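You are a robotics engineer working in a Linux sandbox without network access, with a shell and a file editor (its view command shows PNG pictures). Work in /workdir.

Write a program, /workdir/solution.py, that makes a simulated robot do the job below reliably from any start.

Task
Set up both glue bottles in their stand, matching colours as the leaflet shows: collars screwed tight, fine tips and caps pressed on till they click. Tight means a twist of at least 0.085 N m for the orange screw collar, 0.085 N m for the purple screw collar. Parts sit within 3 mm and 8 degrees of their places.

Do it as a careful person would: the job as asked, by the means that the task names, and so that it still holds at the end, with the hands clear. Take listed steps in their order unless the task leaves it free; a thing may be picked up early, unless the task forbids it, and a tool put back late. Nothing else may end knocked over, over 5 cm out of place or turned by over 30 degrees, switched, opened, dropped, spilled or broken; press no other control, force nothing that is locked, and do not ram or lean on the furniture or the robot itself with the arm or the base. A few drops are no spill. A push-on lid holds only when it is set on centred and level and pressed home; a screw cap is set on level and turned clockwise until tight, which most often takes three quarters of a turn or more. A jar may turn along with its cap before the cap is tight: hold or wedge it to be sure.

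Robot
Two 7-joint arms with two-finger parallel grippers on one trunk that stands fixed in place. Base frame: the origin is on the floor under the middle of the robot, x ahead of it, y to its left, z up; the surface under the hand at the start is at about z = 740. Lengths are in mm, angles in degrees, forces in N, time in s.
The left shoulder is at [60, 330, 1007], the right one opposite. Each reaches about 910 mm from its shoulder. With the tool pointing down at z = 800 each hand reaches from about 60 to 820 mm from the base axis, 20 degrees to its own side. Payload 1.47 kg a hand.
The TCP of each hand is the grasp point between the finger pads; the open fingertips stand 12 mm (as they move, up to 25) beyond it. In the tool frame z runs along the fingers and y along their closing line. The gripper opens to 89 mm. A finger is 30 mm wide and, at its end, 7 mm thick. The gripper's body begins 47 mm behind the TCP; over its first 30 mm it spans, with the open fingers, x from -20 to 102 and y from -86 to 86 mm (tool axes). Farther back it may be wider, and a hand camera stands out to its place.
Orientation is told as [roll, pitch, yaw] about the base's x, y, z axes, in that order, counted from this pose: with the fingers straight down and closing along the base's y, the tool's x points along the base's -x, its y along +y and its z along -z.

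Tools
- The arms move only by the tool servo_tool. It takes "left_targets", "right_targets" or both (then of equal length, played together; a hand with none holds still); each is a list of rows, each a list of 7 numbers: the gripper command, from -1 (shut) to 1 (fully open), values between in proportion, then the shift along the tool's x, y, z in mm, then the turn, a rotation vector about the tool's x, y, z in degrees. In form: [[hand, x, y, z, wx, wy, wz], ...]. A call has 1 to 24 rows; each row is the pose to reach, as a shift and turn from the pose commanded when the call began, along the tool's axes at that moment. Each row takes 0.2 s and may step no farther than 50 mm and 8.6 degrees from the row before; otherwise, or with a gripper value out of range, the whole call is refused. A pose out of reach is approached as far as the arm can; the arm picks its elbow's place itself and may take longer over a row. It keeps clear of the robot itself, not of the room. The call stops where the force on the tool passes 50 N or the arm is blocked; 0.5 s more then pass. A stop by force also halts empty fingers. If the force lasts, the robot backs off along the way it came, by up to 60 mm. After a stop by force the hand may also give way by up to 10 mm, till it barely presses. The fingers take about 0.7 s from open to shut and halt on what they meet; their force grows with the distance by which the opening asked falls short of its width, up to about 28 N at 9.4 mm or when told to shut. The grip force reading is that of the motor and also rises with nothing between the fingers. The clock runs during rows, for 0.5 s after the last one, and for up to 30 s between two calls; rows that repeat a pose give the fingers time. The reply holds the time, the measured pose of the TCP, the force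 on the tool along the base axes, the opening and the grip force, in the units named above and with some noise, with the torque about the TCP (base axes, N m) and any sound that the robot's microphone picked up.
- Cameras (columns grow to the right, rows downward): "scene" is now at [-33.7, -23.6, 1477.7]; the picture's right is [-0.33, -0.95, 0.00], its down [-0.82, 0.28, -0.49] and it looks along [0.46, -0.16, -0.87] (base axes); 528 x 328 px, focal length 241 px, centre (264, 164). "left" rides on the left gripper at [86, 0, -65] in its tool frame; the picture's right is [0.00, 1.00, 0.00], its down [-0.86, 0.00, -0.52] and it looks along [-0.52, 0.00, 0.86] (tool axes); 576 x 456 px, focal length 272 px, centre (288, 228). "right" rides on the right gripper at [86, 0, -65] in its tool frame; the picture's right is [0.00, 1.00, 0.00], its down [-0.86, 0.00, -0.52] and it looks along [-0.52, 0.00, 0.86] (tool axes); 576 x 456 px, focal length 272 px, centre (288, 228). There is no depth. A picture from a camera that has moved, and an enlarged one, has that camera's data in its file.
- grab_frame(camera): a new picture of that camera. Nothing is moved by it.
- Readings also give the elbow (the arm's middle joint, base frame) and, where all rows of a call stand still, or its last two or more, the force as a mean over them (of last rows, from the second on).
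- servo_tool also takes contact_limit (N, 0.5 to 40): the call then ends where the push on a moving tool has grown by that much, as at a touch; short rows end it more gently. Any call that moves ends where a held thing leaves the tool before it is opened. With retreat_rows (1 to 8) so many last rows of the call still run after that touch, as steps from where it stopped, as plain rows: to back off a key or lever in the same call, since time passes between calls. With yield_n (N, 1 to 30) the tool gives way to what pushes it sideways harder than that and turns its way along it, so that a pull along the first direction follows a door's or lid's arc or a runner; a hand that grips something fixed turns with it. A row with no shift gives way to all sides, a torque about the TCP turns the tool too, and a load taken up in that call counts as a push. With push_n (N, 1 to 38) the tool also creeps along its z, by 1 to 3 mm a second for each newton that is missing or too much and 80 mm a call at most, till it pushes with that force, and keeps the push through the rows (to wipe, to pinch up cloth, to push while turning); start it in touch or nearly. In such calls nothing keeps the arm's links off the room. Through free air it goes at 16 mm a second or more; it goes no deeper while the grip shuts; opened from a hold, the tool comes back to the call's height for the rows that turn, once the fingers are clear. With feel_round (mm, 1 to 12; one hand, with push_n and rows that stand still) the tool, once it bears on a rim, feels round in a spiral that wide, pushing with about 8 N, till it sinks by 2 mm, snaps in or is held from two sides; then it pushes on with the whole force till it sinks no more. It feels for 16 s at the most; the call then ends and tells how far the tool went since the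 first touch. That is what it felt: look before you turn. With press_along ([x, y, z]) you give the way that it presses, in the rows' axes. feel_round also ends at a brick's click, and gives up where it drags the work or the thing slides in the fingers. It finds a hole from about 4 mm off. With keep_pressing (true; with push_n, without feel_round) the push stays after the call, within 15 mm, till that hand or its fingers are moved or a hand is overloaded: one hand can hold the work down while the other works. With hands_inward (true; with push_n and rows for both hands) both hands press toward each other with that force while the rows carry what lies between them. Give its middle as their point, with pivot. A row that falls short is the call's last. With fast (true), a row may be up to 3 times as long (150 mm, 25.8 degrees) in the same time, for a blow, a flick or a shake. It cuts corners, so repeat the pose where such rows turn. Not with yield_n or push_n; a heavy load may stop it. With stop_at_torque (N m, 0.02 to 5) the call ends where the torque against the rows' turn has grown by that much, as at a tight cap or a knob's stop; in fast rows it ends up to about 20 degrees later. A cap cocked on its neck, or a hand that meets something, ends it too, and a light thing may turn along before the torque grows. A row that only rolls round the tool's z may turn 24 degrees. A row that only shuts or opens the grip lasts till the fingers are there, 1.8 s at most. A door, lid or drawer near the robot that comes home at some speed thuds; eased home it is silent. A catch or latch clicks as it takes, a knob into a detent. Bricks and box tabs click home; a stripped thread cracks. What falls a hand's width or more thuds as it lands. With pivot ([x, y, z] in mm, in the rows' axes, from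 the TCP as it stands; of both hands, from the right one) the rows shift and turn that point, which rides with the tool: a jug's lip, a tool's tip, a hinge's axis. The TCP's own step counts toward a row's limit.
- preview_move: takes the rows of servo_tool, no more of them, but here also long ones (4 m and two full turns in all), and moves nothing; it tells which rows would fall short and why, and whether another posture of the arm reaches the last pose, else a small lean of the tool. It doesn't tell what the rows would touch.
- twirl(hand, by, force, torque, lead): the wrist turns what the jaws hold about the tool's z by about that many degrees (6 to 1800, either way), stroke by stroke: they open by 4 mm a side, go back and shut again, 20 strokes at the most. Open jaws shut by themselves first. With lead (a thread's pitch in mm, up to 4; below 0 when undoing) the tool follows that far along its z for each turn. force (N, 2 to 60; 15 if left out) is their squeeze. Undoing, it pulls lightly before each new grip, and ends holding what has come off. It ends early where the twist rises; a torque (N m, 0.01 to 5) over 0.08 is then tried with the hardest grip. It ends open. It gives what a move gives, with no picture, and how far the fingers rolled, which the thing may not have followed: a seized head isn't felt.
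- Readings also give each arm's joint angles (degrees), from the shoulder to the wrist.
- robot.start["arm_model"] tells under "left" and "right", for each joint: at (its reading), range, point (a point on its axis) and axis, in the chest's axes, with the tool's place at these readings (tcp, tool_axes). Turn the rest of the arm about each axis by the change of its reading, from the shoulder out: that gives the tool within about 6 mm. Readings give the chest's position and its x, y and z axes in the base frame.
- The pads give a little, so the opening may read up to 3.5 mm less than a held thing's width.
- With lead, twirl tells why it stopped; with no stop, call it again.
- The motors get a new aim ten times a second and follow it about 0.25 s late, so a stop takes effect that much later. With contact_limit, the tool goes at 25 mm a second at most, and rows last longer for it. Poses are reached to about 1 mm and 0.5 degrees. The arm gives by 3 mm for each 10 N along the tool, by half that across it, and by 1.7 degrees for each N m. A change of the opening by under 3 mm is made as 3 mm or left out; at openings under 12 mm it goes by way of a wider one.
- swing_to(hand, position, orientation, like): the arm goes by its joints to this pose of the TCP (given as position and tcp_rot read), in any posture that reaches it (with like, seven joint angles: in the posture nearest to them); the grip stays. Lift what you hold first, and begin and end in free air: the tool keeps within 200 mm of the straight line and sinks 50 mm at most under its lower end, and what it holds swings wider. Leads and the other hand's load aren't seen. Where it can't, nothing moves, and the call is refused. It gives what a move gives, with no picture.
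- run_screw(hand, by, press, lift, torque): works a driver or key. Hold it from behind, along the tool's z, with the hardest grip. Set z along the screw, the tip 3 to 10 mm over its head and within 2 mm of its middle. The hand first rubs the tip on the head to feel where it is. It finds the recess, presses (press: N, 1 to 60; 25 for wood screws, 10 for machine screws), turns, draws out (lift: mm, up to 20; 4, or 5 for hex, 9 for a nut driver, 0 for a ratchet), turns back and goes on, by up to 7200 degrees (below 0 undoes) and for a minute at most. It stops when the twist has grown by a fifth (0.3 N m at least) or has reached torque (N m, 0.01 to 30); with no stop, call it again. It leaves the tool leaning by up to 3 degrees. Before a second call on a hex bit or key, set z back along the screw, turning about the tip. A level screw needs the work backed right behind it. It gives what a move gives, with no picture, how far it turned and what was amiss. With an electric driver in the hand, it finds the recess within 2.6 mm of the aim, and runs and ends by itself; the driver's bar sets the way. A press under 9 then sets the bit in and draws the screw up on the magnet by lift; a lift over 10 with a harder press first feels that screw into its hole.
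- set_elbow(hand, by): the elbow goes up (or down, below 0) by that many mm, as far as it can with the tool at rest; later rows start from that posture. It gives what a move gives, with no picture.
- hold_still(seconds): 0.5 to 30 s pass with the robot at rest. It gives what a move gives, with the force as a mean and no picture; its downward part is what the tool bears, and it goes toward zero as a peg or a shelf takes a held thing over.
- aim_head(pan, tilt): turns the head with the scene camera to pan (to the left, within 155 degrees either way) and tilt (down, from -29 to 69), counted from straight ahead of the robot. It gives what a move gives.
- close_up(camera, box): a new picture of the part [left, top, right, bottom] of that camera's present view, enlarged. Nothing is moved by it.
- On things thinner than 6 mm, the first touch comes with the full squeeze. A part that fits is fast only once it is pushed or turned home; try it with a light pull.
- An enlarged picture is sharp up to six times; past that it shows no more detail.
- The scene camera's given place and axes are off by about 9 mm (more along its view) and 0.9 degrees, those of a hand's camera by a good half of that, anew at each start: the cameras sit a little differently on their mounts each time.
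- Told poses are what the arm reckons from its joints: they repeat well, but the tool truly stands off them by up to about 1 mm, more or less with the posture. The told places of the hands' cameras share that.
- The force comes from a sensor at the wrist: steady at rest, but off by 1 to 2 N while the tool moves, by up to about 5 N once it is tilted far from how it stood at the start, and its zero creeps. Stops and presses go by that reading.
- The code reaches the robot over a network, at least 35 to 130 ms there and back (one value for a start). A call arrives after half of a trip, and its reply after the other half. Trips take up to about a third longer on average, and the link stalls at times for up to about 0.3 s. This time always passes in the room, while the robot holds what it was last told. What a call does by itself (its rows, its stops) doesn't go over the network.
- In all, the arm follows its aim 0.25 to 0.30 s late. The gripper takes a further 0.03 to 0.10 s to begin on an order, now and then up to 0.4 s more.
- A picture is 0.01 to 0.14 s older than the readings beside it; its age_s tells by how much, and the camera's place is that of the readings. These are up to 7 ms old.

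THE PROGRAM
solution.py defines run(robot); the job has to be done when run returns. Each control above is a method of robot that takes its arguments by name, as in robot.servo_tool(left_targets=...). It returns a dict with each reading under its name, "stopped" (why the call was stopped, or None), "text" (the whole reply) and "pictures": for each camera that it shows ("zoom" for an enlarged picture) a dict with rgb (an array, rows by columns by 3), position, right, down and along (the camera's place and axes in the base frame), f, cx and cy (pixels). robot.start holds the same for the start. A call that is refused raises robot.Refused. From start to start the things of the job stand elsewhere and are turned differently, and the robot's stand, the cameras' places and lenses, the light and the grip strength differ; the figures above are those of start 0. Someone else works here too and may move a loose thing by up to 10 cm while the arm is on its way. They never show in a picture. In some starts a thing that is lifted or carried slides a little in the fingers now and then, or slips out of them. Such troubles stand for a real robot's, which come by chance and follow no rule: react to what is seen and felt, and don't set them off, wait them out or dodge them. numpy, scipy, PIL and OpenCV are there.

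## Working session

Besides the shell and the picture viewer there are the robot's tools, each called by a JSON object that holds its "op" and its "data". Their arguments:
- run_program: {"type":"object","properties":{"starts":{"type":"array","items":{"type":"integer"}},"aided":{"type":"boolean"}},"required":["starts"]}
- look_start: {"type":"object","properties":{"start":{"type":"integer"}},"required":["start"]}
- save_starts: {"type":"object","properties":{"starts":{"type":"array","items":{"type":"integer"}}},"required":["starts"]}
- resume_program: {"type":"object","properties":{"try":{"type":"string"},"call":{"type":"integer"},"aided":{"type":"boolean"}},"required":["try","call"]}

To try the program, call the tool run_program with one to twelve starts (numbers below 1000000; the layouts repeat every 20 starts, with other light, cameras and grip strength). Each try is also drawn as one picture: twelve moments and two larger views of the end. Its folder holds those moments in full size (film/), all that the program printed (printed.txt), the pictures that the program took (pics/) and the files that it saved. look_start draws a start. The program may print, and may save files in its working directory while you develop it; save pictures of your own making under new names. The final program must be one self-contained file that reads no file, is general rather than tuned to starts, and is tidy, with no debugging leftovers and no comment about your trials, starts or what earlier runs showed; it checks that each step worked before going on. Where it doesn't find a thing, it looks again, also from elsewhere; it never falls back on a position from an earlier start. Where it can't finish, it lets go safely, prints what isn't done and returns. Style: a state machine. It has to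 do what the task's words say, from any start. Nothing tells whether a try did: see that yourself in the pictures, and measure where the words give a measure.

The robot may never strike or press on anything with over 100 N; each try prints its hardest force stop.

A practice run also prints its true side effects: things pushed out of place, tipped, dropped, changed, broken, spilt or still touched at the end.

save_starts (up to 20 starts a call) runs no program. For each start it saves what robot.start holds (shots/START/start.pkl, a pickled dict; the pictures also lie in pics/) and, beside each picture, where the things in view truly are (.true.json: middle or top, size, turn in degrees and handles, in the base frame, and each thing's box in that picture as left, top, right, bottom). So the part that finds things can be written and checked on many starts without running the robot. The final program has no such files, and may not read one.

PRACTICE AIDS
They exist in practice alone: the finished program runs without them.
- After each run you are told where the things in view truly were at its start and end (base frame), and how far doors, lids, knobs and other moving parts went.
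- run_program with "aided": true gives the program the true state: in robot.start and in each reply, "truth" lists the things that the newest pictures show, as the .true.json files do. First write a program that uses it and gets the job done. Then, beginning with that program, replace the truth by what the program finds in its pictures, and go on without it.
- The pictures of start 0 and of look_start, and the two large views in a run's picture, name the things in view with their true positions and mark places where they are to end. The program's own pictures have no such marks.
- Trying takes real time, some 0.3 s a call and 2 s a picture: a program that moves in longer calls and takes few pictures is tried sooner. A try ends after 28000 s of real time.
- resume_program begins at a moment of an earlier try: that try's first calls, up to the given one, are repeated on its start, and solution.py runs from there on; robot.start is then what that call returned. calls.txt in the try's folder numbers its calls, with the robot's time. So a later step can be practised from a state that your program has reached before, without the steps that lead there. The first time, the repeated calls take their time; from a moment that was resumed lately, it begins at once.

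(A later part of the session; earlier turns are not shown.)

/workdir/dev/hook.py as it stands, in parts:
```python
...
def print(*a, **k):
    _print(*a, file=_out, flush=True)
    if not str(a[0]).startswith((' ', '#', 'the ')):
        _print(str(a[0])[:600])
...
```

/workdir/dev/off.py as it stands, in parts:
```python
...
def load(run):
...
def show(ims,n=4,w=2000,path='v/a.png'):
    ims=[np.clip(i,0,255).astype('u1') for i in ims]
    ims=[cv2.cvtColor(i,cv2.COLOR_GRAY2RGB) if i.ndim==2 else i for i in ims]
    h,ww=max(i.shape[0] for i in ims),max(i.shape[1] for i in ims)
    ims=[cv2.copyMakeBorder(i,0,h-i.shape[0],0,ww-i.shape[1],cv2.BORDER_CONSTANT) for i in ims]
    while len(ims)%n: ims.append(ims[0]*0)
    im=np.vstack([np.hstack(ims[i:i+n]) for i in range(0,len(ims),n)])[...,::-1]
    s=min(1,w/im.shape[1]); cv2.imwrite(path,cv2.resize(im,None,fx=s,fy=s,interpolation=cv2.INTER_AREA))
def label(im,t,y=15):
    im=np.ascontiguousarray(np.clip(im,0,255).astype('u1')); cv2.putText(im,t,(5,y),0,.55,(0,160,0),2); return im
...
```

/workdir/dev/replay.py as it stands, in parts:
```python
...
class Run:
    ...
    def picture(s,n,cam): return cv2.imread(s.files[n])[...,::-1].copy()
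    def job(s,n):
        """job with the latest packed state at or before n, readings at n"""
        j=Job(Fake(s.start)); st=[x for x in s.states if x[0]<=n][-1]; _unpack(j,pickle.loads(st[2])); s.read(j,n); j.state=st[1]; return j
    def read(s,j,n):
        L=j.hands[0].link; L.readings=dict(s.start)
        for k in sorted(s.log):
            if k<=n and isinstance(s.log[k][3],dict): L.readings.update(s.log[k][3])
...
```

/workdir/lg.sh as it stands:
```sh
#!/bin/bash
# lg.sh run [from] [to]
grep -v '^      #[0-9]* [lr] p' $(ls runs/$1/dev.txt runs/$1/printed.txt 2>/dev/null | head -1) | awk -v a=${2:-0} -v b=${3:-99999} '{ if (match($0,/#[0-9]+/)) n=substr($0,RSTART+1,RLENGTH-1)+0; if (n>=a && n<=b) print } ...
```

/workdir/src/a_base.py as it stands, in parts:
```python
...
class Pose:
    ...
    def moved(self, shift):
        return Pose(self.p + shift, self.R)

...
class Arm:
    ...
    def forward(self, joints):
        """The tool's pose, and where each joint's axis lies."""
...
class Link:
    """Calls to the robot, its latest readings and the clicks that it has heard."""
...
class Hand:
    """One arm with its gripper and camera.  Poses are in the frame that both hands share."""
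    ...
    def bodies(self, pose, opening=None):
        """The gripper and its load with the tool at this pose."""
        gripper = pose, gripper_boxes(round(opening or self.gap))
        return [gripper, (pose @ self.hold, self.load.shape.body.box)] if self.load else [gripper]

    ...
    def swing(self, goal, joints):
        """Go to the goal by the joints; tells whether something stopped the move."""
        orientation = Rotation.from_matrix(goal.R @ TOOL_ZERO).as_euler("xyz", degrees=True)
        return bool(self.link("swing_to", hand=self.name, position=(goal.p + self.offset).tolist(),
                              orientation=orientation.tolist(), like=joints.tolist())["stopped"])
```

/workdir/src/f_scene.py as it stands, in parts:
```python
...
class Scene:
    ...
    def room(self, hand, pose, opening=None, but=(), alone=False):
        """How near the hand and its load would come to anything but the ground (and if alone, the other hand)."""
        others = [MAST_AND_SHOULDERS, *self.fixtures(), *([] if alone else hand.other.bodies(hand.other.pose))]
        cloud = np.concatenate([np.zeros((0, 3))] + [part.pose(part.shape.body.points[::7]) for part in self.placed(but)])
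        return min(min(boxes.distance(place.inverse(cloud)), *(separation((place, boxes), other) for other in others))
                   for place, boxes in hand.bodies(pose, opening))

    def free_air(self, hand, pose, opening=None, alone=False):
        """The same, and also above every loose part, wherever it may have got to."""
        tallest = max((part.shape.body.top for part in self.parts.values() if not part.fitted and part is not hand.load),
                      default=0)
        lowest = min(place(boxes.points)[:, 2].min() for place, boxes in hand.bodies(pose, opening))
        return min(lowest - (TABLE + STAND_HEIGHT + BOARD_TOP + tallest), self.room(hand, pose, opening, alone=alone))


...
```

```bash
cd /workdir && cat q.py; python q.py 030_start79 "purple bottle" 925 1000 | cut -c1-230 | head -80
```

```text
import sys,pickle,numpy as np
run,name,a,b=sys.argv[1],sys.argv[2],int(sys.argv[3]),int(sys.argv[4])
only=len(sys.argv)>5
D=pickle.load(open('runs/%s/log.pkl'%run,'rb')); R=dict(D['start']); last=None
I=lambda v:'['+' '.join('%.0f'%x for x in v)+']'
for n,c,arg,r in D['log']:
    if isinstance(r,dict): R.update(r)
    if a<=n<=b:
        if not isinstance(r,dict): print(n,c,r[:100]); continue
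        h=arg.get('hand') or arg.get('camera') or ('left' if 'left_targets' in arg else 'right')
        t=[(I(x['centre']),x['tilt']) for x in r.get('truth',[]) or [] if name!='-' and all(w in x['name'] for w in name.split()) and 'foam' not in x['name']]
        if only and (not t or t==last): continue
        last=t or last
        print(n,c[:5],h[0],'t%.0f'%R['time'],I(R[h+'_position']),I(R[h+'_tcp_rot']),'g%.1f'%R[h+'_finger_gap'],'F'+I(R[h+'_ft_force']),'E'+I(R[h+'_elbow']),*t,*[l for l in r['text'].split('\n') if l.startswith('heard')])
925 swing l t1525 [290 560 1020] [-0 0 -180] g88.7 F[1 0 1] E[-14 260 1287] ('[429 -61 793]', 0)
926 servo l t1527 [290 560 1020] [-0 -0 -180] g28.9 F[1 0 0] E[-14 261 1287] ('[429 -61 793]', 0)
927 swing l t1530 [388 169 850] [0 0 -9] g28.9 F[1 0 1] E[66 327 1305] ('[429 -61 793]', 0)
928 servo l t1531 [389 170 809] [0 -0 -9] g28.9 F[1 0 1] E[95 313 1302] ('[429 -61 793]', 0)
929 close l t1531 [389 170 809] [0 -0 -9] g28.9 F[1 0 1] E[95 313 1302] ('[429 -61 793]', 0)
930 servo l t1532 [388 169 793] [0 0 -9] g28.9 F[1 0 0] E[108 307 1300] ('[429 -61 793]', 0)
931 servo l t1533 [388 170 794] [0 -0 -9] g28.9 F[1 0 1] E[107 307 1300] ('[429 -61 793]', 0)
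932 servo l t1535 [388 169 774] [0 -0 -9] g28.9 F[1 0 1] E[124 299 1296] ('[429 -61 793]', 0)
933 servo l t1536 [388 169 774] [0 0 -9] g14.3 F[1 0 0] E[124 299 1296] ('[429 -61 793]', 0)
934 servo l t1537 [388 170 820] [0 0 -9] g14.3 F[1 0 0] E[87 316 1303] ('[429 -61 793]', 0)
935 swing l t1543 [305 17 879] [-0 -45 -90] g14.3 F[1 -0 0] E[39 349 1303] ('[434 -64 799]', 3)
936 servo r t1545 [290 -560 1020] [0 0 -180] g28.6 F[0 -1 -0] E[-15 -261 1287] ('[434 -64 799]', 3)
937 swing r t1547 [305 -55 927] [-0 45 -90] g28.6 F[-1 -1 0] E[-23 -386 1288] ('[434 -64 799]', 3)
938 close l t1547 [305 18 880] [-0 -45 -90] g14.3 F[1 -0 0] E[39 349 1303] ('[434 -64 799]', 3)
939 close r t1547 [305 -55 927] [-0 45 -90] g28.6 F[-1 -1 0] E[-23 -386 1288] ('[434 -64 799]', 3)
940 servo r t1549 [304 -55 928] [-0 44 -90] g28.6 F[-0 -1 -0] E[-25 -385 1287] ('[434 -64 799]', 3)
941 servo r t1550 [305 -44 917] [-0 44 -90] g28.6 F[-0 -1 0] E[-9 -378 1293] ('[434 -64 799]', 3)
942 servo r t1551 [305 -44 916] [-0 44 -90] g28.6 F[-0 -1 0] E[-8 -378 1293] ('[434 -64 799]', 3)
943 servo r t1552 [305 -44 917] [-0 44 -90] g28.6 F[-0 -1 0] E[-9 -378 1293] ('[434 -64 799]', 3)
944 servo r t1553 [304 -44 916] [-0 44 -90] g28.6 F[-0 -1 0] E[-9 -378 1293] ('[434 -64 799]', 3)
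945 servo r t1555 [305 -26 899] [-0 44 -90] g28.6 F[-0 -1 0] E[16 -362 1300] ('[434 -64 799]', 3)
946 servo r t1556 [305 -27 899] [-0 44 -90] g14.3 F[-1 -0 0] E[16 -362 1300] ('[434 -64 799]', 3)
947 servo l t1557 [305 17 880] [-0 -45 -90] g28.6 F[1 -0 0] E[39 349 1303] ('[434 -64 799]', 3)
948 servo l t1558 [305 60 901] [-0 -45 -90] g28.6 F[1 -0 0] E[-3 381 1294] ('[434 -64 799]', 3)
949 swing l t1560 [413 270 961] [29 -8 -146] g28.6 F[1 -0 0] E[-31 326 1290] ('[434 -64 799]', 3)
950 swing l t1562 [290 560 1020] [0 0 -180] g28.6 F[1 0 0] E[-14 260 1287] ('[434 -64 799]', 3)
951 servo r t1564 [306 -72 945] [-0 44 -90] g14.3 F[-0 -1 0] E[-45 -394 1278] ('[434 -64 799]', 3)
952 swing r t1567 [429 -61 945] [0 0 180] g14.3 F[0 -1 0] E[97 -303 1301] ('[434 -64 799]', 3)
953 servo r t1568 [428 -60 927] [0 0 -180] g14.3 F[-0 -0 -0] E[101 -299 1300] ('[434 -64 799]', 3)
954 servo l t1569 [290 560 1020] [0 0 -180] g45.2 F[1 0 0] E[-14 260 1287] ('[434 -64 799]', 3)
955 swing l t1571 [470 278 989] [31 -6 -138] g45.2 F[1 0 0] E[-1 326 1298] ('[434 -64 799]', 3)
956 swing l t1573 [405 23 941] [0 -45 -75] g45.2 F[1 -0 0] E[45 340 1304] ('[434 -64 799]', 3)
957 close r t1573 [428 -60 927] [0 0 -180] g14.3 F[0 -1 -0] E[101 -300 1300] ('[434 -64 799]', 3)
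958 close l t1573 [405 23 941] [0 -45 -75] g45.2 F[1 -0 0] E[45 340 1304] ('[434 -64 799]', 3)
959 swing l t1575 [470 278 989] [30 -6 -138] g45.2 F[1 0 0] E[0 324 1299] ('[434 -64 799]', 3)
960 swing l t1578 [290 560 1020] [-0 0 180] g45.2 F[1 0 0] E[-15 260 1287] ('[434 -64 799]', 3)
961 servo r t1578 [428 -60 945] [-0 0 -180] g14.3 F[0 -1 -0] E[97 -302 1301] ('[434 -64 799]', 3)
962 swing r t1581 [314 -18 946] [-0 1 90] g14.3 F[0 -1 -0] E[55 -332 1305] ('[434 -64 799]', 3)
963 servo r t1583 [314 -20 817] [-0 1 90] g14.3 F[0 -1 -0] E[101 -281 1298] ('[434 -64 799]', 3)
964 servo r t1586 [314 -21 788] [0 1 90] g14.3 F[0 -0 -0] E[117 -264 1292] ('[434 -64 799]', 3)
965 servo r t1587 [314 -20 788] [0 1 90] g28.6 F[0 -1 -0] E[118 -263 1291] ('[434 -64 799]', 3)
966 servo r t1588 [314 -19 862] [-0 1 90] g28.6 F[0 -1 -1] E[81 -302 1303] ('[434 -64 799]', 3)
967 servo r t1589 [314 -19 863] [-0 1 90] g88.7 F[0 -1 -0] E[81 -302 1303] ('[434 -64 799]', 3)
968 servo r t1590 [314 -18 945] [-0 1 90] g88.7 F[0 -1 -0] E[54 -330 1305] ('[434 -64 799]', 3)
969 swing r t1593 [517 -163 945] [0 -39 130] g88.7 F[-0 -1 -0] E[210 -315 1263] ('[434 -64 799]', 3)
970 servo r t1594 [499 -143 912] [-0 -39 130] g88.7 F[-0 -1 -0] E[206 -309 1266] ('[434 -64 799]', 3)
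971 close r t1594 [499 -143 912] [-0 -39 130] g88.7 F[-0 -1 -0] E[206 -309 1266] ('[434 -64 799]', 3)
972 swing r t1596 [384 -158 912] [0 -39 65] g88.7 F[-1 -1 0] E[-32 -364 1288] ('[434 -64 799]', 3)
973 close r t1596 [384 -158 912] [0 -39 65] g88.7 F[-1 -1 0] E[-32 -364 1288] ('[434 -64 799]', 3)
974 swing r t1600 [289 -560 1020] [-0 0 180] g88.7 F[0 -0 -0] E[-14 -261 1287] ('[434 -64 799]', 3)
975 servo r t1602 [290 -560 1020] [-0 0 180] g23.5 F[0 -0 -0] E[-14 -261 1287] ('[434 -64 799]', 3)
976 swing r t1604 [432 -58 924] [2 -0 -151] g23.5 F[0 -1 -0] E[109 -295 1299] ('[434 -64 799]', 3)
977 close r t1604 [432 -58 924] [2 -0 -151] g23.5 F[0 -1 -0] E[109 -295 1299] ('[434 -64 799]', 3)
978 servo r t1605 [432 -60 908] [2 -1 -150] g23.5 F[0 -1 -0] E[115 -291 1297] ('[434 -64 799]', 3)
979 servo r t1606 [432 -59 910] [2 -0 -150] g23.5 F[0 -1 -0] E[113 -293 1298] ('[434 -64 799]', 3)
980 servo r t1607 [432 -58 908] [3 -0 -151] g23.5 F[0 -1 -0] E[115 -291 1297] ('[434 -64 799]', 3)
981 servo r t1608 [432 -59 908] [2 -0 -150] g23.5 F[0 -1 -0] E[113 -292 1298] ('[434 -64 799]', 3)
982 servo r t1610 [432 -60 877] [2 -1 -150] g23.5 F[0 -1 -0] E[127 -285 1293] ('[434 -64 799]', 3)
983 servo r t1612 [432 -60 877] [2 -1 -151] g8.8 F[0 -1 0] E[127 -285 1293] ('[434 -64 800]', 4)
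984 servo r t1613 [431 -60 922] [2 -1 -151] g8.8 F[0 -0 -1] E[110 -294 1298] ('[433 -64 845]', 4)
985 swing r t1614 [429 -60 899] [-0 -0 180] g8.8 F[0 -0 4] E[114 -293 1297] ('[430 -61 821]', 2)
986 servo l t1615 [290 560 1020] [-0 0 180] g45.2 F[1 0 0] E[-15 261 1287] ('[430 -61 821]', 2)
987 swing l t1618 [459 51 922] [0 -45 -105] g45.2 F[1 -0 0] E[140 305 1293] ('[430 -61 821]', 2)
988 close r t1618 [429 -60 899] [-0 -0 180] g8.8 F[0 -0 4] E[114 -293 1297] ('[430 -61 821]', 2)
989 close l t1618 [459 51 922] [0 -45 -105] g45.2 F[1 -0 0] E[140 305 1293] ('[430 -61 821]', 2)
990 swing l t1622 [290 560 1020] [0 0 -180] g45.2 F[1 0 0] E[-14 261 1287] ('[429 -62 821]', 2)
991 servo r t1623 [428 -60 942] [0 -0 -180] g8.8 F[-0 -1 -1] E[99 -301 1301] ('[428 -63 864]', 2)
992 swing r t1626 [314 58 946] [0 -1 90] g8.8 F[0 -1 -1] E[88 -287 1300] ('[312 59 868]', 2)
993 servo r t1628 [315 61 865] [0 -1 90] g8.8 F[-0 -1 1] E[118 -264 1291] ('[314 60 788]', 1)
994 swing r t1629 [315 -100 851] [0 -1 90] g8.8 F[0 0 1] E[46 -345 1304] ('[316 -63 785]', 44)
995 servo r t1630 [314 -100 815] [-0 -1 90] g9.5 F[0 -1 2] E[68 -323 1304] ('[315 -46 771]', 74)
996 servo r t1631 [315 -99 813] [0 -1 90] g9.2 F[0 -1 1] E[71 -321 1304] ('[316 -45 770]', 76)
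997 servo r t1632 [315 -99 813] [0 -1 90] g23.1 F[0 -1 -0] E[71 -321 1304] ('[315 -47 761]', 90)
998 servo r t1634 [314 -100 888] [-0 -1 90] g23.1 F[0 -1 -0] E[26 -360 1301] ('[317 -47 761]', 90) heard: thud, thud
999 servo r t1635 [314 -100 888] [-0 -1 90] g88.7 F[0 -1 -0] E[27 -359 1301] ('[317 -47 761]', 90)
1000 swing r t1638 [500 -143 899] [0 -39 130] g88.7 F[0 -1 0] E[212 -308 1262] ('[317 -47 761]', 90)
```

```bash
cd /workdir && W=175 ./lg.sh 030_start79 973 1060 | head -50; ls runs/030_start79 runs/030_start79/film
```

```text
    #973 measure_fitted purple bottle sup 0.42 miss 0.38 c[425.5 -53.6 793.7] tilt 0.1 hd 88 | err[-8.5 10.4 -5.3] tilt 3 yaw 95.0
    #973 measure_fitted purple collar sup 0.22 miss 0.46 c[428.3 -56.6 831.7] tilt 0.0 hd 87 | err[-4.7  5.4 -6.3] tilt 3 yaw 37.0
    #973 check purple tip sup 0.92 miss 0.14 c[432.9 -61.1 859.8] tilt 2.5 hd 89 | err[-0.1 -0.1 -0.2] tilt 3 yaw 4.0
#973 t1596 cpu53 PICK purple tip right
    #977 reach_for purple tip sup 0.84 miss 0.18 c[432.7 -60.9 859.8] tilt 2.4 hd 89 | err[-0.3  0.1 -0.2] tilt 3 yaw 4.0
    #983 shut right gap 8.8 for 9.2
#984 t1613 cpu53 ALIGN purple tip right
    #989 measure_hold purple tip sup 0.65 miss 0.15 c[429.9 -59.5 881.7] tilt 0.7 hd 59 | err[-0.1  0.5 -0.3] tilt 1 yaw -26.0
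    #989 measure_fitted purple collar sup 0.15 miss 0.42 c[431.5 -60.7 831.6] tilt 0.0 hd 91 | err[  1.5  -0.7 -27.4] tilt 2 yaw 8.0
ALIGN: the purple collar is not in its place
#989 t1618 cpu54 RECOVER purple tip right
#989 t1618 cpu54 LAY_DOWN purple tip right
      #993 stopped in row 4 (right hand): the force on the tool passed its limit at 50 N (the readings are from after the stop); the commanded pose is now the me []
      #996 stopped in row 3 (right hand): the force on the tool changed by as much as was asked; the commanded pose now lies on the row's line, as far along as t []
      #998 None ['heard: thud, thud']
#998 t1634 cpu54 CHECK purple collar right
    #1003 measure_fitted purple bottle sup 0.09 miss 0.47 c[426.2 -52.4 793.7] tilt 0.0 hd 92 | err[109.2  -5.4  32.7] tilt 90 yaw 2.0
    #1003 check purple collar sup 0.20 miss 0.38 c[422.5 -55.1 837.6] tilt 26.3 hd 89 | err[104.5  29.9  75.6] tilt 90 yaw 2.0
#1003 t1640 cpu55 FIND purple collar right
    #1026 recog purple bottle sup 0.95 miss 0.10 c[316.9 -47.6 761.4] tilt 90.2 hd -88 | err[-0.1 -0.6  0.4] tilt 90 yaw 2.0
    #1026 recog purple collar sup 0.61 miss 0.34 c[317.9 -86.3 760.7] tilt 91.9 hd -87 | err[-0.1 -1.3 -1.3] tilt 90 yaw 2.0
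    #1026 recog purple bottle sup 0.95 miss 0.10 c[316.9 -47.6 761.4] tilt 90.2 hd -88 | err[-0.1 -0.6  0.4] tilt 90 yaw 2.0
    #1026 recog purple collar sup 0.55 miss 0.32 c[318.  -85.6 761.5] tilt 89.5 hd -88 | err[ 0.  -0.6 -0.5] tilt 90 yaw 2.0
    #1030 recog purple bottle sup 0.96 miss 0.09 c[316.8 -47.3 761.2] tilt 90.0 hd -88 | err[-0.2 -0.3  0.2] tilt 90 yaw 2.0
    #1030 recog purple collar sup 0.41 miss 0.45 c[319.7 -83.2 762.9] tilt 128.9 hd 7 | err[1.7 1.8 0.9] tilt 90 yaw 2.0
    #1030 recog purple bottle sup 0.96 miss 0.09 c[316.8 -47.3 761.2] tilt 90.0 hd -88 | err[-0.2 -0.3  0.2] tilt 90 yaw 2.0
    #1030 recog purple collar sup 0.39 miss 0.41 c[317.8 -86.6 758.9] tilt 114.5 hd -91 | err[-0.2 -1.6 -3.1] tilt 90 yaw 2.0
    #1034 recog orange bottle sup 0.23 miss 0.45 c[458.6 -68.9 801.2] tilt 5.9 hd 88 | err[ 27.6 -84.9   6.2] tilt 3 yaw -95.0
    #1034 recog orange tip sup 0.52 miss 0.34 c[423.1 -68.2 776.1] tilt 119.8 hd 118 | err[ -6.9 -88.2 -79.9] tilt 5 yaw 38.0
    #1034 recog orange cap sup 0.74 miss 0.30 c[441.5  -6.5 795.4] tilt 23.4 hd 82 | err[ 11.5 -26.5 -68.6] tilt 5 yaw 130.0
    #1034 recog orange tip sup 0.34 miss 0.33 c[448.4 -93.4 757.5] tilt 85.1 hd 162 | err[  18.4 -113.4  -98.5] tilt 5 yaw 38.0
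    #1034 recog orange tip sup 0.60 miss 0.33 c[443.5 -49.7 782.2] tilt 108.4 hd 14 | err[ 13.5 -69.7 -73.8] tilt 5 yaw 38.0
    #1034 recog purple tip sup 0.70 miss 0.30 c[422.2 -85.3 784.2] tilt 103.3 hd 176 | err[104.2  23.7  18.2] tilt 75 yaw -115.0
    #1034 recog purple cap sup 0.83 miss 0.26 c[445.4 -66.5 784.9] tilt 93.9 hd 91 | err[295.4  -3.5 720.9] tilt 29 yaw 150.0
runs/030_start79:
calls.txt
dev.txt
film
film.png
log.pkl
pics
printed.txt
solution.py

runs/030_start79/film:
00_0s.png
01_56s.png
02_115s.png
03_186s.png
04_288s.png
05_458s.png
06_706s.png
07_874s.png
08_1077s.png
09_1337s.png
10_1644s.png
11_1962s.png
```

```bash
cd /workdir && python - <<'E'
import pickle,numpy as np
D=pickle.load(open('runs/030_start79/log.pkl','rb')); L={e[0]:e for e in D['log']}
for n in (934,935,1003,1190):
    e=L[n]; print(n,e[1],e[2] if n==935 else '')
    for t in e[3].get('truth',[]):
        if 'foam' not in t['name']: print('   ',t['name'],t['centre'],t['tilt'],t['yaw'])
print(L[935][3]['text'][:1500])
print(L[934][3]['left_joint angles'])
E
```

```text
934 servo_tool 
    orange label glue bottle [430.0, 19.0, 793.0] 0 -88.0
    purple label glue bottle [429.0, -61.0, 793.0] 0 91.0
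    orange screw collar [430.0, 19.0, 832.0] 0 -14.0
    orange fine tip [430.0, 19.0, 854.0] 0 44.0
    orange tall cap [430.0, 19.0, 862.0] 0 136.0
    purple screw collar [429.0, -61.0, 832.0] 0 33.0
    purple fine tip [429.0, -61.0, 854.0] 0 0.0
    purple tall cap [411.0, 166.0, 802.0] 90 82.0
    glue bottle stand [430.0, -20.0, 763.0] 0 -90.0
    glue parts board [395.0, -20.0, 749.0] 0 -90.0
    glue bottle leaflet [674.0, -12.0, 873.0] 0 -97.0
935 swing_to {'hand': 'left', 'position': [305.1912542838644, 17.171716901462865, 879.7445588220805], 'orientation': [1.7188864279424793e-06, -45.007883061036814, -90.00000243053806], 'like': [42.67771857643146, -15.652936508260893, 0.0, 157.6167419287964, 83.61516266558169, 31.56717456012848, 59.97452672484343]}
    orange label glue bottle [430.0, 16.0, 796.0] 3 -95.0
    purple label glue bottle [434.0, -64.0, 799.0] 3 95.0
    orange screw collar [429.0, 18.0, 834.0] 3 -21.0
    orange fine tip [429.0, 19.0, 856.0] 5 38.0
    orange tall cap [428.0, 20.0, 864.0] 5 129.0
    purple screw collar [433.0, -62.0, 838.0] 3 37.0
    purple fine tip [433.0, -61.0, 860.0] 3 4.0
    purple tall cap [305.0, -12.0, 883.0] 45 67.0
    glue parts board [395.0, -20.0, 749.0] 0 -90.0
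    glue bottle stand [433.0, -26.0, 767.0] 3 -87.0
    glue bottle leaflet [674.0, -12.0, 873.0] 0 -97.0
1003 close_up 
    orange label glue bottle [431.0, 16.0, 795.0] 3 -95.0
    purple label glue bottle [317.0, -47.0, 761.0] 90 2.0
    orange screw collar [430.0, 18.0, 833.0] 3 -21.0
    orange fine tip [430.0, 20.0, 856.0] 5 38.0
    orange tall cap [430.0, 20.0, 864.0] 5 130.0
    purple screw collar [318.0, -85.0, 762.0] 90 2.0
    purple fine tip [318.0, -109.0, 766.0] 75 -115.0
    purple tall cap [150.0, -63.0, 64.0] 29 150.0
    glue bottle stand [433.0, -26.0, 767.0] 3 -87.0
    glue parts board [395.0, -20.0, 749.0] 0 -90.0
    glue bottle leaflet [674.0, -12.0, 873.0] 0 -97.0
1190 servo_tool 
    orange label glue bottle [430.0, 20.0, 795.0] 3 -90.0
    purple label glue bottle [317.0, -47.0, 761.0] 90 2.0
    orange screw collar [430.0, 22.0, 833.0] 3 -16.0
    orange fine tip [430.0, 23.0, 856.0] 3 40.0
    orange tall cap [430.0, 23.0, 864.0] 3 127.0
    purple screw collar [318.0, -85.0, 762.0] 90 2.0
    purple tall cap [150.0, -63.0, 64.0] 29 150.0
    glue bottle stand [432.0, -23.0, 767.0] 3 -87.0
    glue parts board [395.0, -20.0, 749.0] 0 -90.0
    glue bottle leaflet [674.0, -12.0, 873.0] 0 -97.0
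time: 1543.0
left_position: [304.7, 17.4, 879.4]
left_tcp_rot: [-0.2, -45.1, -89.9]
left_ft_force: [1.2, -0.2, 0.2]
left_torque: [0.03, 0.11, -0.14]
left_finger_gap: 14.3
left_gripper_force: 28.2
left_joint angles: [42.3, -15.5, 0.2, 157.6, 83.8, 31.8, 59.7]
left_elbow: [39.0, 349.0, 1303.1]
right_position: [290.3, -559.1, 1020.0]
right_tcp_rot: [0.0, 0.1, -180.0]
right_ft_force: [0.1, -0.6, -0.3]
right_torque: [0.06, 0.06, 0.02]
right_finger_gap: 28.6
right_gripper_force: 0.0
right_joint angles: [-43.4, -30.2, -1.2, 136.2, -0.5, 73.9, -44.3]
right_elbow: [-15.0, -261.1, 1287.1]
chest position: [0.2, 0.1, 1006.9]
chest axes: [[1.0, 0.0, 0.0], [0.0, 1.0, 0.0], [0.0, 0.0, 1.0]]
head pan, tilt: [-7.0, 60.1]
[25.1, -4.4, 1.0, 149.5, 0.1, 34.9, -163.0]
```

```bash
cd /workdir && cat > sw.py <<'E'
import pickle,glob,sys,numpy as np
np.set_printoptions(precision=0,suppress=True,linewidth=200)
rows=[]
for d in sorted(sum([glob.glob('runs/%s*'%a) for a in sys.argv[1:]],[])):
    try: D=pickle.load(open(d+'/log.pkl','rb'))
    except Exception: continue
    R=dict(D['start'])
    for n,c,a,r in D['log']:
        if c=='swing_to':
            h=a['hand']; j0=np.array(R[h+'_joint angles']); p0=np.array(R[h+'_position']); t0=R['time']
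            prev=D['log'][n-2][1] if n>1 else ''
            if isinstance(r,dict): rows.append((d[5:],n,h,j0,np.array(r[h+'_joint angles']),np.array(a['like']),p0,np.array(r[h+'_position']),r['time']-t0,prev))
            else: rows.append((d[5:],n,h,j0,None,np.array(a['like']),p0,np.array(a['position']),None,prev))
        if isinstance(r,dict): R.update(r)
pickle.dump(rows,open('dev/swings.pkl','wb'))
ok=[r for r in rows if r[4] is not None]
print(len(ok),len(rows)-len(ok))
dj=np.array([abs(r[4]-r[3]) for r in ok]); t=np.array([r[8] for r in ok]); m=dj.max(1)
import cv2
im=np.full((700,1100,3),255,'u1')
for x,y,k in zip(m,t,dj.argmax(1)): cv2.circle(im,(int(x*3),int(699-y*60)),2,[(255,0,0),(0,150,0),(0,0,0),(0,200,200),(255,0,255),(100,100,100),(0,0,255)][k],-1)
for s in range(12): cv2.putText(im,str(s),(0,699-s*60),0,.5,0)
for s in range(0,360,50): cv2.putText(im,str(s),(s*3,690),0,.5,0)
cv2.imwrite('v/a.png',im)
E
python sw.py 027 028 029 030
```

```text
7713 8
```

View /workdir/v/a.png

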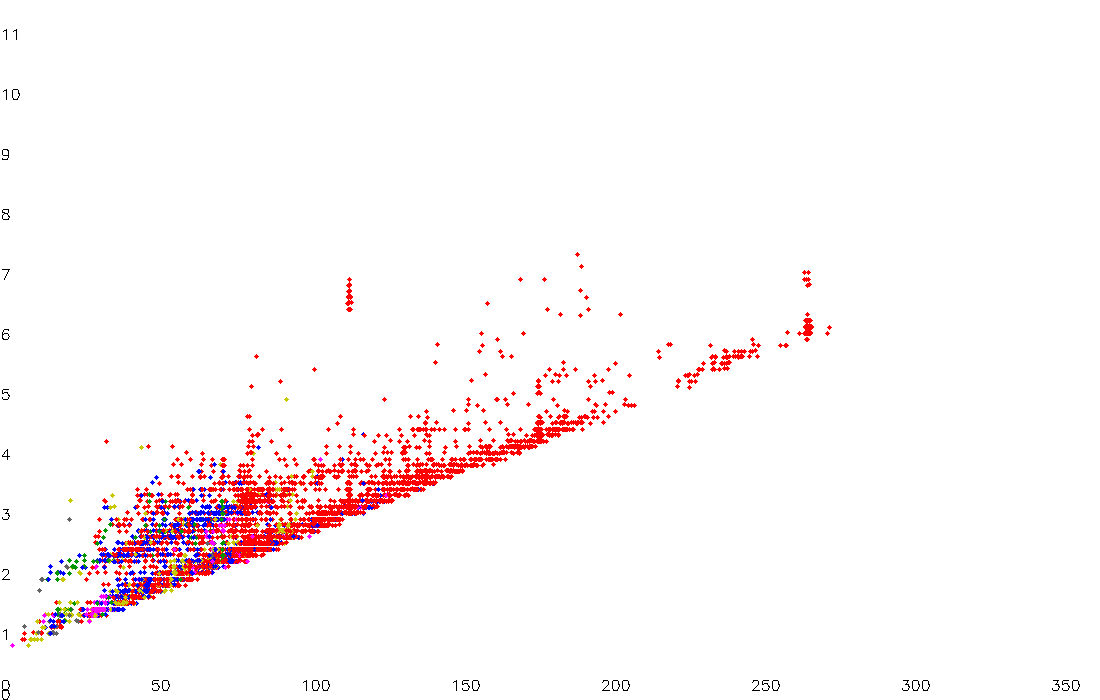

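```bash
cd /workdir && cat > t11.py <<'E'
exec(open('dev/off.py').read()); exec(open('dev/replay.py').read())
R=Run(sys.argv[1]); n=int(sys.argv[2]); j=R.job(n-1); sc=j.scene; a=R.log[n][2]; h={x.name:x for x in j.hands}[a['hand']]
j0=h.joints; j1=np.array(R.log[n][3][h.name+'_joint angles']); print(j.state,j0,j1,h.load,sc.stand.p)
for s in np.linspace(0,1,21):
    P,pts,_=h.arm.forward(j0+s*(j1-j0)); P=P.moved(-h.offset)
    low=min(pl(b.points)[:,2].min() for pl,b in h.bodies(P))
    print('%.2f'%s,P.p.round(),'tilt %.0f'%(180-P.tilt),'cam',P([113,0,-60]).round(),'wrist',pts[5].round(),'room %.1f air %.1f low %.0f'%(sc.room(h,P),sc.free_air(h,P),low))
E
python t11.py 030_start79 935
```

```text
HAND_OVER [  25.1   -4.4    1.   149.5    0.1   34.9 -163. ] [ 42.3 -15.5   0.2 157.6  83.8  31.8  59.7] purple cap [429.92 -19.87 777.01]
0.00 [388. 170. 820.] tilt 0 cam [276. 187. 880.] wrist [ 320.  203. 1067.] room 40.0 air 40.0 low 794
0.05 [382. 160. 821.] tilt 2 cam [271. 153. 883.] wrist [ 316.  200. 1067.] room 40.0 air 40.0 low 795
0.10 [377. 151. 823.] tilt 5 cam [271. 120. 888.] wrist [ 312.  198. 1068.] room 40.0 air 40.0 low 795
0.15 [372. 142. 825.] tilt 7 cam [278.  89. 895.] wrist [ 308.  195. 1069.] room 40.0 air 40.0 low 796
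0.20 [367. 133. 827.] tilt 10 cam [291.  62. 903.] wrist [ 304.  193. 1070.] room 40.0 air 40.0 low 796
0.25 [362. 124. 829.] tilt 12 cam [308.  41. 911.] wrist [ 300.  190. 1071.] room 40.0 air 40.0 low 796
0.30 [357. 115. 832.] tilt 14 cam [329.  25. 918.] wrist [ 296.  188. 1072.] room 40.0 air 40.0 low 797
0.35 [352. 107. 834.] tilt 17 cam [352.  15. 924.] wrist [ 292.  186. 1073.] room 40.0 air 40.0 low 799
0.40 [348.  98. 837.] tilt 19 cam [375.  12. 928.] wrist [ 288.  184. 1073.] room 40.0 air 40.0 low 800
0.45 [343.  90. 840.] tilt 21 cam [396.  15. 930.] wrist [ 284.  182. 1074.] room 40.0 air 40.0 low 803
0.50 [339.  82. 843.] tilt 24 cam [415.  24. 928.] wrist [ 280.  180. 1075.] room 40.0 air 40.0 low 807
0.55 [335.  74. 847.] tilt 26 cam [430.  38. 924.] wrist [ 276.  178. 1076.] room 40.0 air 40.0 low 813
0.60 [331.  67. 850.] tilt 28 cam [439.  54. 917.] wrist [ 272.  176. 1076.] room 40.0 air 40.0 low 819
0.65 [327.  60. 854.] tilt 30 cam [443.  73. 907.] wrist [ 268.  175. 1077.] room 40.0 air 40.0 low 825
0.70 [324.  53. 857.] tilt 33 cam [439.  91. 896.] wrist [ 264.  173. 1077.] room 40.0 air 40.0 low 827
0.75 [320.  46. 861.] tilt 35 cam [429. 109. 884.] wrist [ 260.  172. 1078.] room 40.0 air 40.0 low 829
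0.80 [317.  40. 864.] tilt 37 cam [413. 124. 871.] wrist [ 256.  170. 1079.] room 40.0 air 40.0 low 832
0.85 [314.  34. 868.] tilt 39 cam [391. 135. 860.] wrist [ 252.  169. 1079.] room 40.0 air 40.0 low 836
0.90 [311.  28. 872.] tilt 41 cam [365. 142. 850.] wrist [ 248.  168. 1080.] room 40.0 air 40.0 low 840
0.95 [308.  23. 876.] tilt 43 cam [336. 144. 844.] wrist [ 244.  166. 1080.] room 40.0 air 40.0 low 841
1.00 [305.  18. 879.] tilt 45 cam [305. 140. 842.] wrist [ 240.  165. 1081.] room 40.0 air 40.0 low 842
```

```bash
cd /workdir && cat > t12.py <<'E'
exec(open('dev/off.py').read()); exec(open('dev/replay.py').read())
R=Run(sys.argv[1]); ims=[]
for n in map(int,sys.argv[2:]):
    n=min(R.files,key=lambda k:abs(k-n)); ims.append(label(R.picture(n,''),str(n)))
show(ims,3,1700)
E
python t12.py 030_start79 916 920 971 973 1011 1013; ls runs/030_start79/pics | wc -l; grep -n "^1009\|^101[0-9]" runs/030_start79/calls.txt | cut -c1-100
```

```text
634
1009:1009 1660.5 s swing_to
1010:1010 1660.5 s grab_frame
1011:1011 1663.7 s swing_to
1012:1012 1665.9 s swing_to
1013:1013 1666.0 s grab_frame
1014:1014 1668.6 s swing_to
1015:1015 1668.7 s grab_frame
1016:1016 1673.0 s swing_to
1017:1017 1673.1 s grab_frame
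1018:1018 1679.2 s swing_to
1019:1019 1679.3 s grab_frame
```

View /workdir/v/a.png

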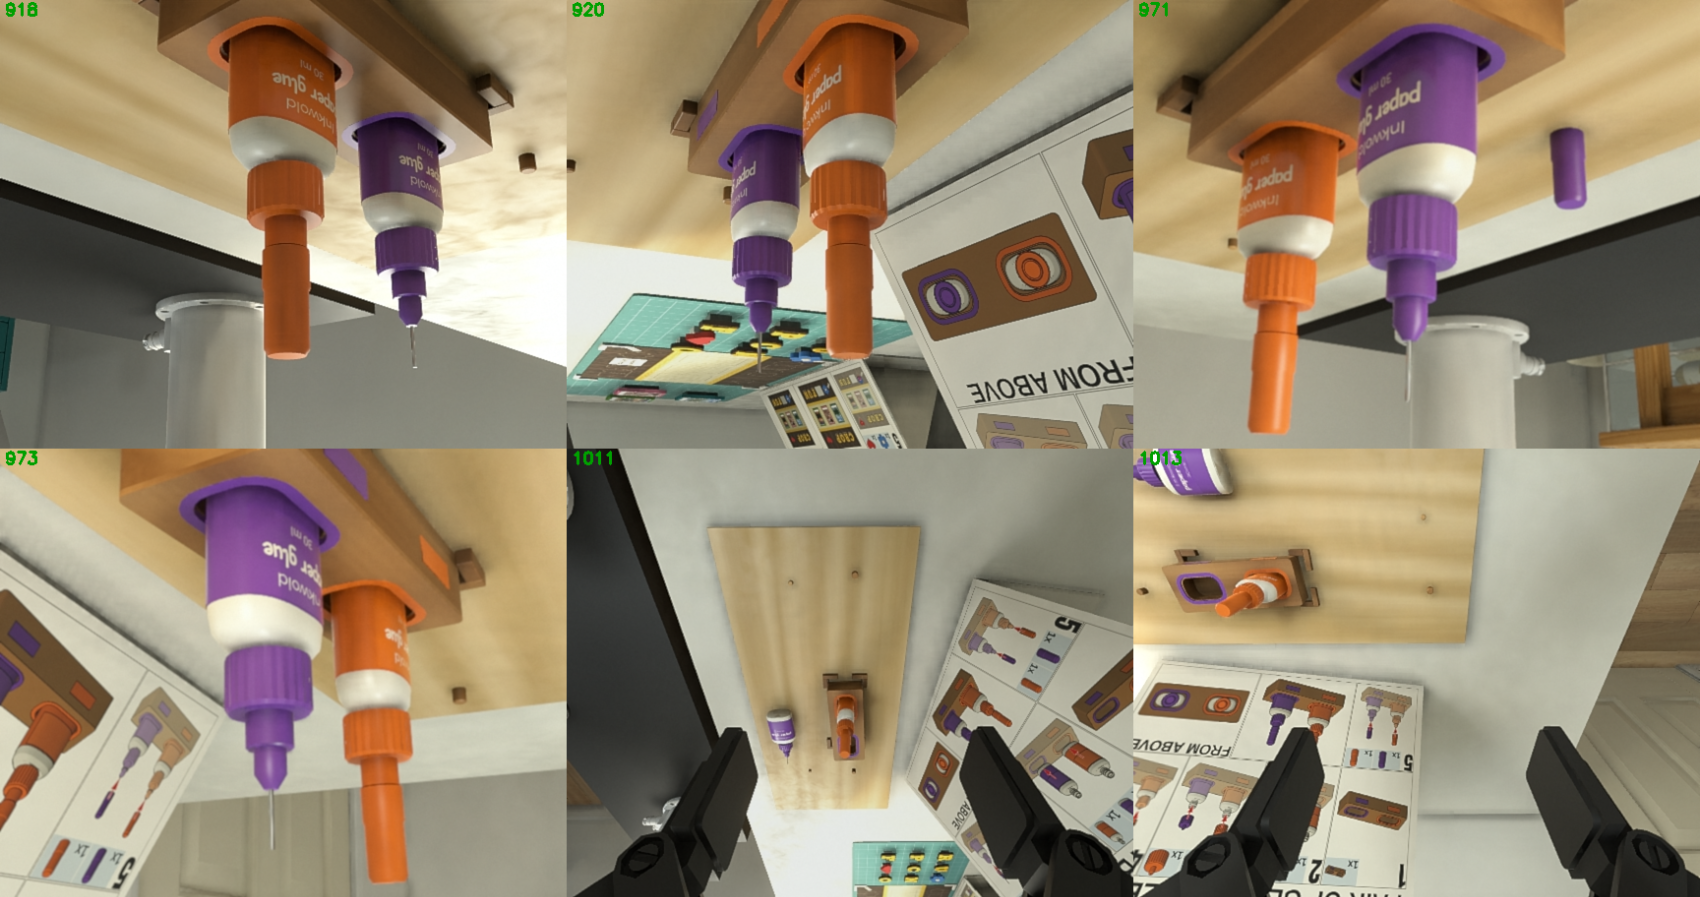

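```bash
cd /workdir && cat > solution.py <<'E'
def run(robot):
    r = robot.swing_to(hand='left', position=[305.1912542838644, 17.171716901462865, 879.7445588220805], orientation=[1.7188864279424793e-06, -45.007883061036814, -90.00000243053806], like=[42.67771857643146, -15.652936508260893, 0.0, 157.6167419287964, 83.61516266558169, 31.56717456012848, 59.97452672484343])
    print(r['text'][:900])
    for t in r['truth']:
        if 'stand' in t['name'] or 'bottle' in t['name']: print(t['name'], t['centre'], t['tilt'])
E
sed -n 930,938p runs/030_start79/calls.txt
```

```text
930 1535.9 s servo_tool
931 1537.1 s servo_tool
932 1543.0 s swing_to
933 1544.6 s servo_tool
934 1546.9 s swing_to
935 1547.0 s close_up
936 1547.1 s close_up
937 1548.7 s servo_tool
938 1549.8 s servo_tool
```

{"op": "resume_program", "data": {"try": "030_start79", "call": 934, "aided": true}}

```text
start 79: the program ran to its end; ended at 1550 s after 1 calls; force stops 0; side effects: gb purple cap is still touched; picture: runs/031_start79/film.png
truly, at the start (base frame, mm): orange label glue bottle middle [509.0, -158.0, 787.0], turned 162.0 degrees; purple label glue bottle middle [506.0, 115.0, 787.0], turned -29.0 degrees; orange screw collar middle [282.0, -20.0, 761.0], turned 29.0 degrees; orange fine tip middle [413.0, 232.0, 756.0], turned -160.0 degrees; orange tall cap middle [213.0, -149.0, 747.0], turned 141.0 degrees; purple screw collar middle [278.0, -135.0, 761.0], turned 66.0 degrees; purple fine tip middle [397.0, -335.0, 747.0], turned 168.0 degrees; purple tall cap middle [411.0, 164.0, 756.0], turned 1.0 degrees; glue bottle stand middle [430.0, -20.0, 763.0], turned -90.0 degrees; glue parts board middle [395.0, -20.0, 749.0], turned -90.0 degrees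; glue bottle leaflet middle [674.0, -12.0, 873.0], turned -97.0 degrees; foam sticker f middle [540.0, -523.0, 754.0], turned -90.0 degrees; red foam heart middle [537.0, -589.0, 754.0], turned -90.0 degrees
truly, at the end (base frame, mm): orange label glue bottle middle [430.0, 16.0, 796.0], turned -95.0 degrees; purple label glue bottle middle [434.0, -64.0, 799.0], turned 94.0 degrees; orange screw collar middle [430.0, 17.0, 834.0], turned -22.0 degrees; orange fine tip middle [429.0, 19.0, 856.0], turned 37.0 degrees; orange tall cap middle [429.0, 19.0, 864.0], turned 129.0 degrees; purple screw collar middle [433.0, -62.0, 838.0], turned 36.0 degrees; purple fine tip middle [433.0, -61.0, 860.0], turned 3.0 degrees; purple tall cap middle [305.0, -11.0, 884.0], turned 72.0 degrees; glue parts board middle [395.0, -20.0, 749.0], turned -90.0 degrees; glue bottle stand middle [433.0, -26.0, 767.0], turned -88.0 degrees; glue bottle leaflet middle [674.0, -12.0, 873.0], turned -97.0 degrees
time: 1550.3
left_position: [305.6, 17.6, 880.5]
left_tcp_rot: [-0.1, -45.0, -90.2]
left_ft_force: [0.9, -0.5, 0.3]
left_torque: [0.06, 0.1, -0.11]
left_finger_gap: 14.3
left_gripper_force: 27.8
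left_joint angles: [40.5, -15.6, 1.7, 157.5, 83.3, 32.4, 60.0]
left_elbow: [36.8, 346.9, 1303.0]
right_position: [304.1, -55.4, 927.6]
right_tcp_rot: [0.0, 44.9, -90.0]
right_ft_force: [-0.4, -1.0, 0.1]
right_torque: [0.06, -0.02, -0.01]
right_finger_gap: 28.6
right_gripper_force: 0.1
right_joint angles: [34.0, -30.0, 0.0, 161.7, 65.5, 40.0, -105.7]
right_elbow: [-24.1, -386.0, 1286.8]
chest position: [0.2, 0.1, 1006.9]
chest axes: [[1.0, 0.0, 0.0], [0.0, 1.0, 0.0], [0.0, 0.0, 1.0]]
head pan, tilt: [-7.0, 60.1]
orange label glue bottle [430.0, 16.0, 796.0] 3
purple label glue bottle [434.0, -64.0, 799.0] 3
glue bottle stand [433.0, -26.0, 767.0] 3
glue bottle leaflet [674.0, -12.0, 873.0] 0
```

{"op": "resume_program", "data": {"try": "030_start79", "call": 931, "aided": true}}

```text
start 79: the program ran to its end; ended at 1546 s after 1 calls; force stops 0; side effects: gb purple cap is still touched; picture: runs/032_start79/film.png
truly, at the start (base frame, mm): orange label glue bottle middle [509.0, -158.0, 787.0], turned 162.0 degrees; purple label glue bottle middle [506.0, 115.0, 787.0], turned -29.0 degrees; orange screw collar middle [282.0, -20.0, 761.0], turned 29.0 degrees; orange fine tip middle [413.0, 232.0, 756.0], turned -160.0 degrees; orange tall cap middle [213.0, -149.0, 747.0], turned 141.0 degrees; purple screw collar middle [278.0, -135.0, 761.0], turned 66.0 degrees; purple fine tip middle [397.0, -335.0, 747.0], turned 168.0 degrees; purple tall cap middle [411.0, 164.0, 756.0], turned 1.0 degrees; glue bottle stand middle [430.0, -20.0, 763.0], turned -90.0 degrees; glue parts board middle [395.0, -20.0, 749.0], turned -90.0 degrees; glue bottle leaflet middle [674.0, -12.0, 873.0], turned -97.0 degrees; foam sticker f middle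 [540.0, -523.0, 754.0], turned -90.0 degrees; red foam heart middle [537.0, -589.0, 754.0], turned -90.0 degrees
truly, at the end (base frame, mm): orange label glue bottle middle [430.0, 17.0, 795.0], turned -91.0 degrees; purple label glue bottle middle [434.0, -63.0, 799.0], turned 96.0 degrees; orange screw collar middle [429.0, 19.0, 834.0], turned -17.0 degrees; orange fine tip middle [428.0, 20.0, 856.0], turned 42.0 degrees; orange tall cap middle [428.0, 21.0, 864.0], turned 134.0 degrees; purple screw collar middle [433.0, -61.0, 838.0], turned 38.0 degrees; purple tall cap middle [304.0, -11.0, 883.0], turned 72.0 degrees; glue parts board middle [395.0, -20.0, 749.0], turned -90.0 degrees; glue bottle stand middle [433.0, -25.0, 767.0], turned -87.0 degrees; glue bottle leaflet middle [674.0, -12.0, 873.0], turned -97.0 degrees; red foam heart middle [537.0, -589.0, 754.0], turned -90.0 degrees; foam sticker f middle [540.0, -523.0, 754.0], turned -90.0 degrees; foam sticker o middle [540.0, -655.0, 754.0], turned -90.0 degrees; foam sticker c middle [618.0, -589.0, 754.0], turned -90.0 degrees; foam sticker p middle [618.0, -523.0, 754.0], turned -90.0 degrees; foam sticker n middle [618.0, -655.0, 754.0], turned -90.0 degrees
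time: 1545.5
left_position: [304.3, 17.6, 879.8]
left_tcp_rot: [0.0, -44.9, -89.9]
left_ft_force: [1.2, -0.2, 0.5]
left_torque: [0.04, 0.12, -0.14]
left_finger_gap: 14.3
left_gripper_force: 27.7
left_joint angles: [40.8, -15.8, 1.9, 157.7, 83.8, 31.8, 60.1]
left_elbow: [36.9, 347.9, 1303.1]
right_position: [289.7, -559.3, 1020.2]
right_tcp_rot: [0.0, 0.0, 180.0]
right_ft_force: [0.0, -0.7, -0.3]
right_torque: [0.08, 0.04, 0.01]
right_finger_gap: 28.6
right_gripper_force: 0.0
right_joint angles: [-43.6, -30.2, -1.1, 136.2, -0.6, 74.0, -44.3]
right_elbow: [-15.1, -260.0, 1286.8]
chest position: [0.2, 0.1, 1006.9]
chest axes: [[1.0, 0.0, 0.0], [0.0, 1.0, 0.0], [0.0, 0.0, 1.0]]
head pan, tilt: [-7.0, 60.1]
orange label glue bottle [430.0, 17.0, 795.0] 3
purple label glue bottle [434.0, -63.0, 799.0] 3
glue bottle stand [433.0, -25.0, 767.0] 3
glue bottle leaflet [674.0, -12.0, 873.0] 0
```

```bash
cd /workdir; ls runs/032_start79/film; cat runs/032_start79/calls.txt | tail -3
```

```text
00_0s.png
01_56s.png
02_100s.png
03_163s.png
04_232s.png
05_365s.png
06_510s.png
07_746s.png
08_874s.png
09_1077s.png
10_1270s.png
11_1546s.png
930 1538.4 s servo_tool
931 1539.6 s servo_tool
932 1545.5 s swing_to
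```

```bash
cd /workdir && cat src/a_base.py > solution.py && cat >> solution.py <<'E'
def run(robot):
    link = Link(robot)
    import pickle, base64
    link.readings.setdefault('arm_model', MODEL)
    h = Hand(link, 'left'); j0 = h.joints; j1 = np.array([42.68, -15.65, 0.0, 157.62, 83.62, 31.57, 59.97])
    for s in np.linspace(0, 1, 11)[1:]:
        j = j0 + s * (j1 - j0)
        h.swing(h.arm.forward(j)[0], j)
        r = link.readings
        print('%.1f' % s, r['left_position'], [(t['centre'], t['tilt']) for t in r['truth'] if 'stand' in t['name'] or 'orange tall' in t['name']])
E
python - <<'E'
import pickle
D=pickle.load(open('/workdir/runs/030_start79/log.pkl','rb'))
open('/workdir/solution.py','a').write('MODEL = %r\n'%D['start']['arm_model'])
print(D['start']['arm_model']['left']['range'])
E
```

```text
[[-175.0, 175.0], [-116.0, 118.0], [-175.0, 175.0], [-3.0, 181.0], [-175.0, 175.0], [-95.0, 178.0], [-175.0, 175.0]]
```

{"op": "resume_program", "data": {"try": "030_start79", "call": 931, "aided": true}}

```text
start 79: the program ran to its end; ended at 1552 s after 10 calls; force stops 0; side effects: gb purple cap is still touched; picture: runs/033_start79/film.png
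truly, at the start (base frame, mm): orange label glue bottle middle [509.0, -158.0, 787.0], turned 162.0 degrees; purple label glue bottle middle [506.0, 115.0, 787.0], turned -29.0 degrees; orange screw collar middle [282.0, -20.0, 761.0], turned 29.0 degrees; orange fine tip middle [413.0, 232.0, 756.0], turned -160.0 degrees; orange tall cap middle [213.0, -149.0, 747.0], turned 141.0 degrees; purple screw collar middle [278.0, -135.0, 761.0], turned 66.0 degrees; purple fine tip middle [397.0, -335.0, 747.0], turned 168.0 degrees; purple tall cap middle [411.0, 164.0, 756.0], turned 1.0 degrees; glue bottle stand middle [430.0, -20.0, 763.0], turned -90.0 degrees; glue parts board middle [395.0, -20.0, 749.0], turned -90.0 degrees; glue bottle leaflet middle [674.0, -12.0, 873.0], turned -97.0 degrees; foam sticker f middle [540.0, -523.0, 754.0], turned -90.0 degrees; red foam heart middle [537.0, -589.0, 754.0], turned -90.0 degrees
truly, at the end (base frame, mm): orange label glue bottle middle [431.0, 19.0, 793.0], turned -89.0 degrees; purple label glue bottle middle [429.0, -61.0, 793.0], turned 91.0 degrees; orange screw collar middle [431.0, 19.0, 832.0], turned -15.0 degrees; orange tall cap middle [431.0, 19.0, 862.0], turned 136.0 degrees; purple screw collar middle [429.0, -61.0, 832.0], turned 33.0 degrees; purple tall cap middle [305.0, -11.0, 883.0], turned 72.0 degrees; glue parts board middle [395.0, -20.0, 749.0], turned -90.0 degrees; glue bottle stand middle [430.0, -20.0, 763.0], turned -90.0 degrees; glue bottle leaflet middle [674.0, -12.0, 873.0], turned -97.0 degrees; red foam heart middle [537.0, -589.0, 754.0], turned -90.0 degrees; foam sticker f middle [540.0, -523.0, 754.0], turned -90.0 degrees; foam sticker o middle [540.0, -655.0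, 754.0], turned -90.0 degrees; foam sticker c middle [618.0, -589.0, 754.0], turned -90.0 degrees; foam sticker p middle [618.0, -523.0, 754.0], turned -90.0 degrees; foam sticker n middle [618.0, -655.0, 754.0], turned -90.0 degrees
0.1 [377.7, 151.2, 824.0] [([431.0, 19.0, 862.0], 0), ([430.0, -20.0, 763.0], 0)]
0.2 [367.6, 133.4, 827.9] [([431.0, 19.0, 862.0], 0), ([430.0, -20.0, 763.0], 0)]
0.3 [357.8, 115.1, 833.4] [([431.0, 19.0, 862.0], 0), ([430.0, -20.0, 763.0], 0)]
0.4 [348.9, 98.4, 838.6] [([431.0, 19.0, 862.0], 0), ([430.0, -20.0, 763.0], 0)]
0.5 [340.4, 81.6, 844.5] [([431.0, 19.0, 862.0], 0), ([430.0, -20.0, 763.0], 0)]
0.6 [332.1, 67.0, 850.5] [([431.0, 19.0, 862.0], 0), ([430.0, -20.0, 763.0], 0)]
0.7 [324.3, 52.5, 858.2] [([431.0, 19.0, 862.0], 0), ([430.0, -20.0, 763.0], 0)]
0.8 [317.2, 40.1, 865.0] [([431.0, 19.0, 862.0], 0), ([430.0, -20.0, 763.0], 0)]
0.9 [311.1, 27.4, 872.5] [([431.0, 19.0, 862.0], 0), ([430.0, -20.0, 763.0], 0)]
1.0 [304.8, 18.0, 880.0] [([431.0, 19.0, 862.0], 0), ([430.0, -20.0, 763.0], 0)]
```

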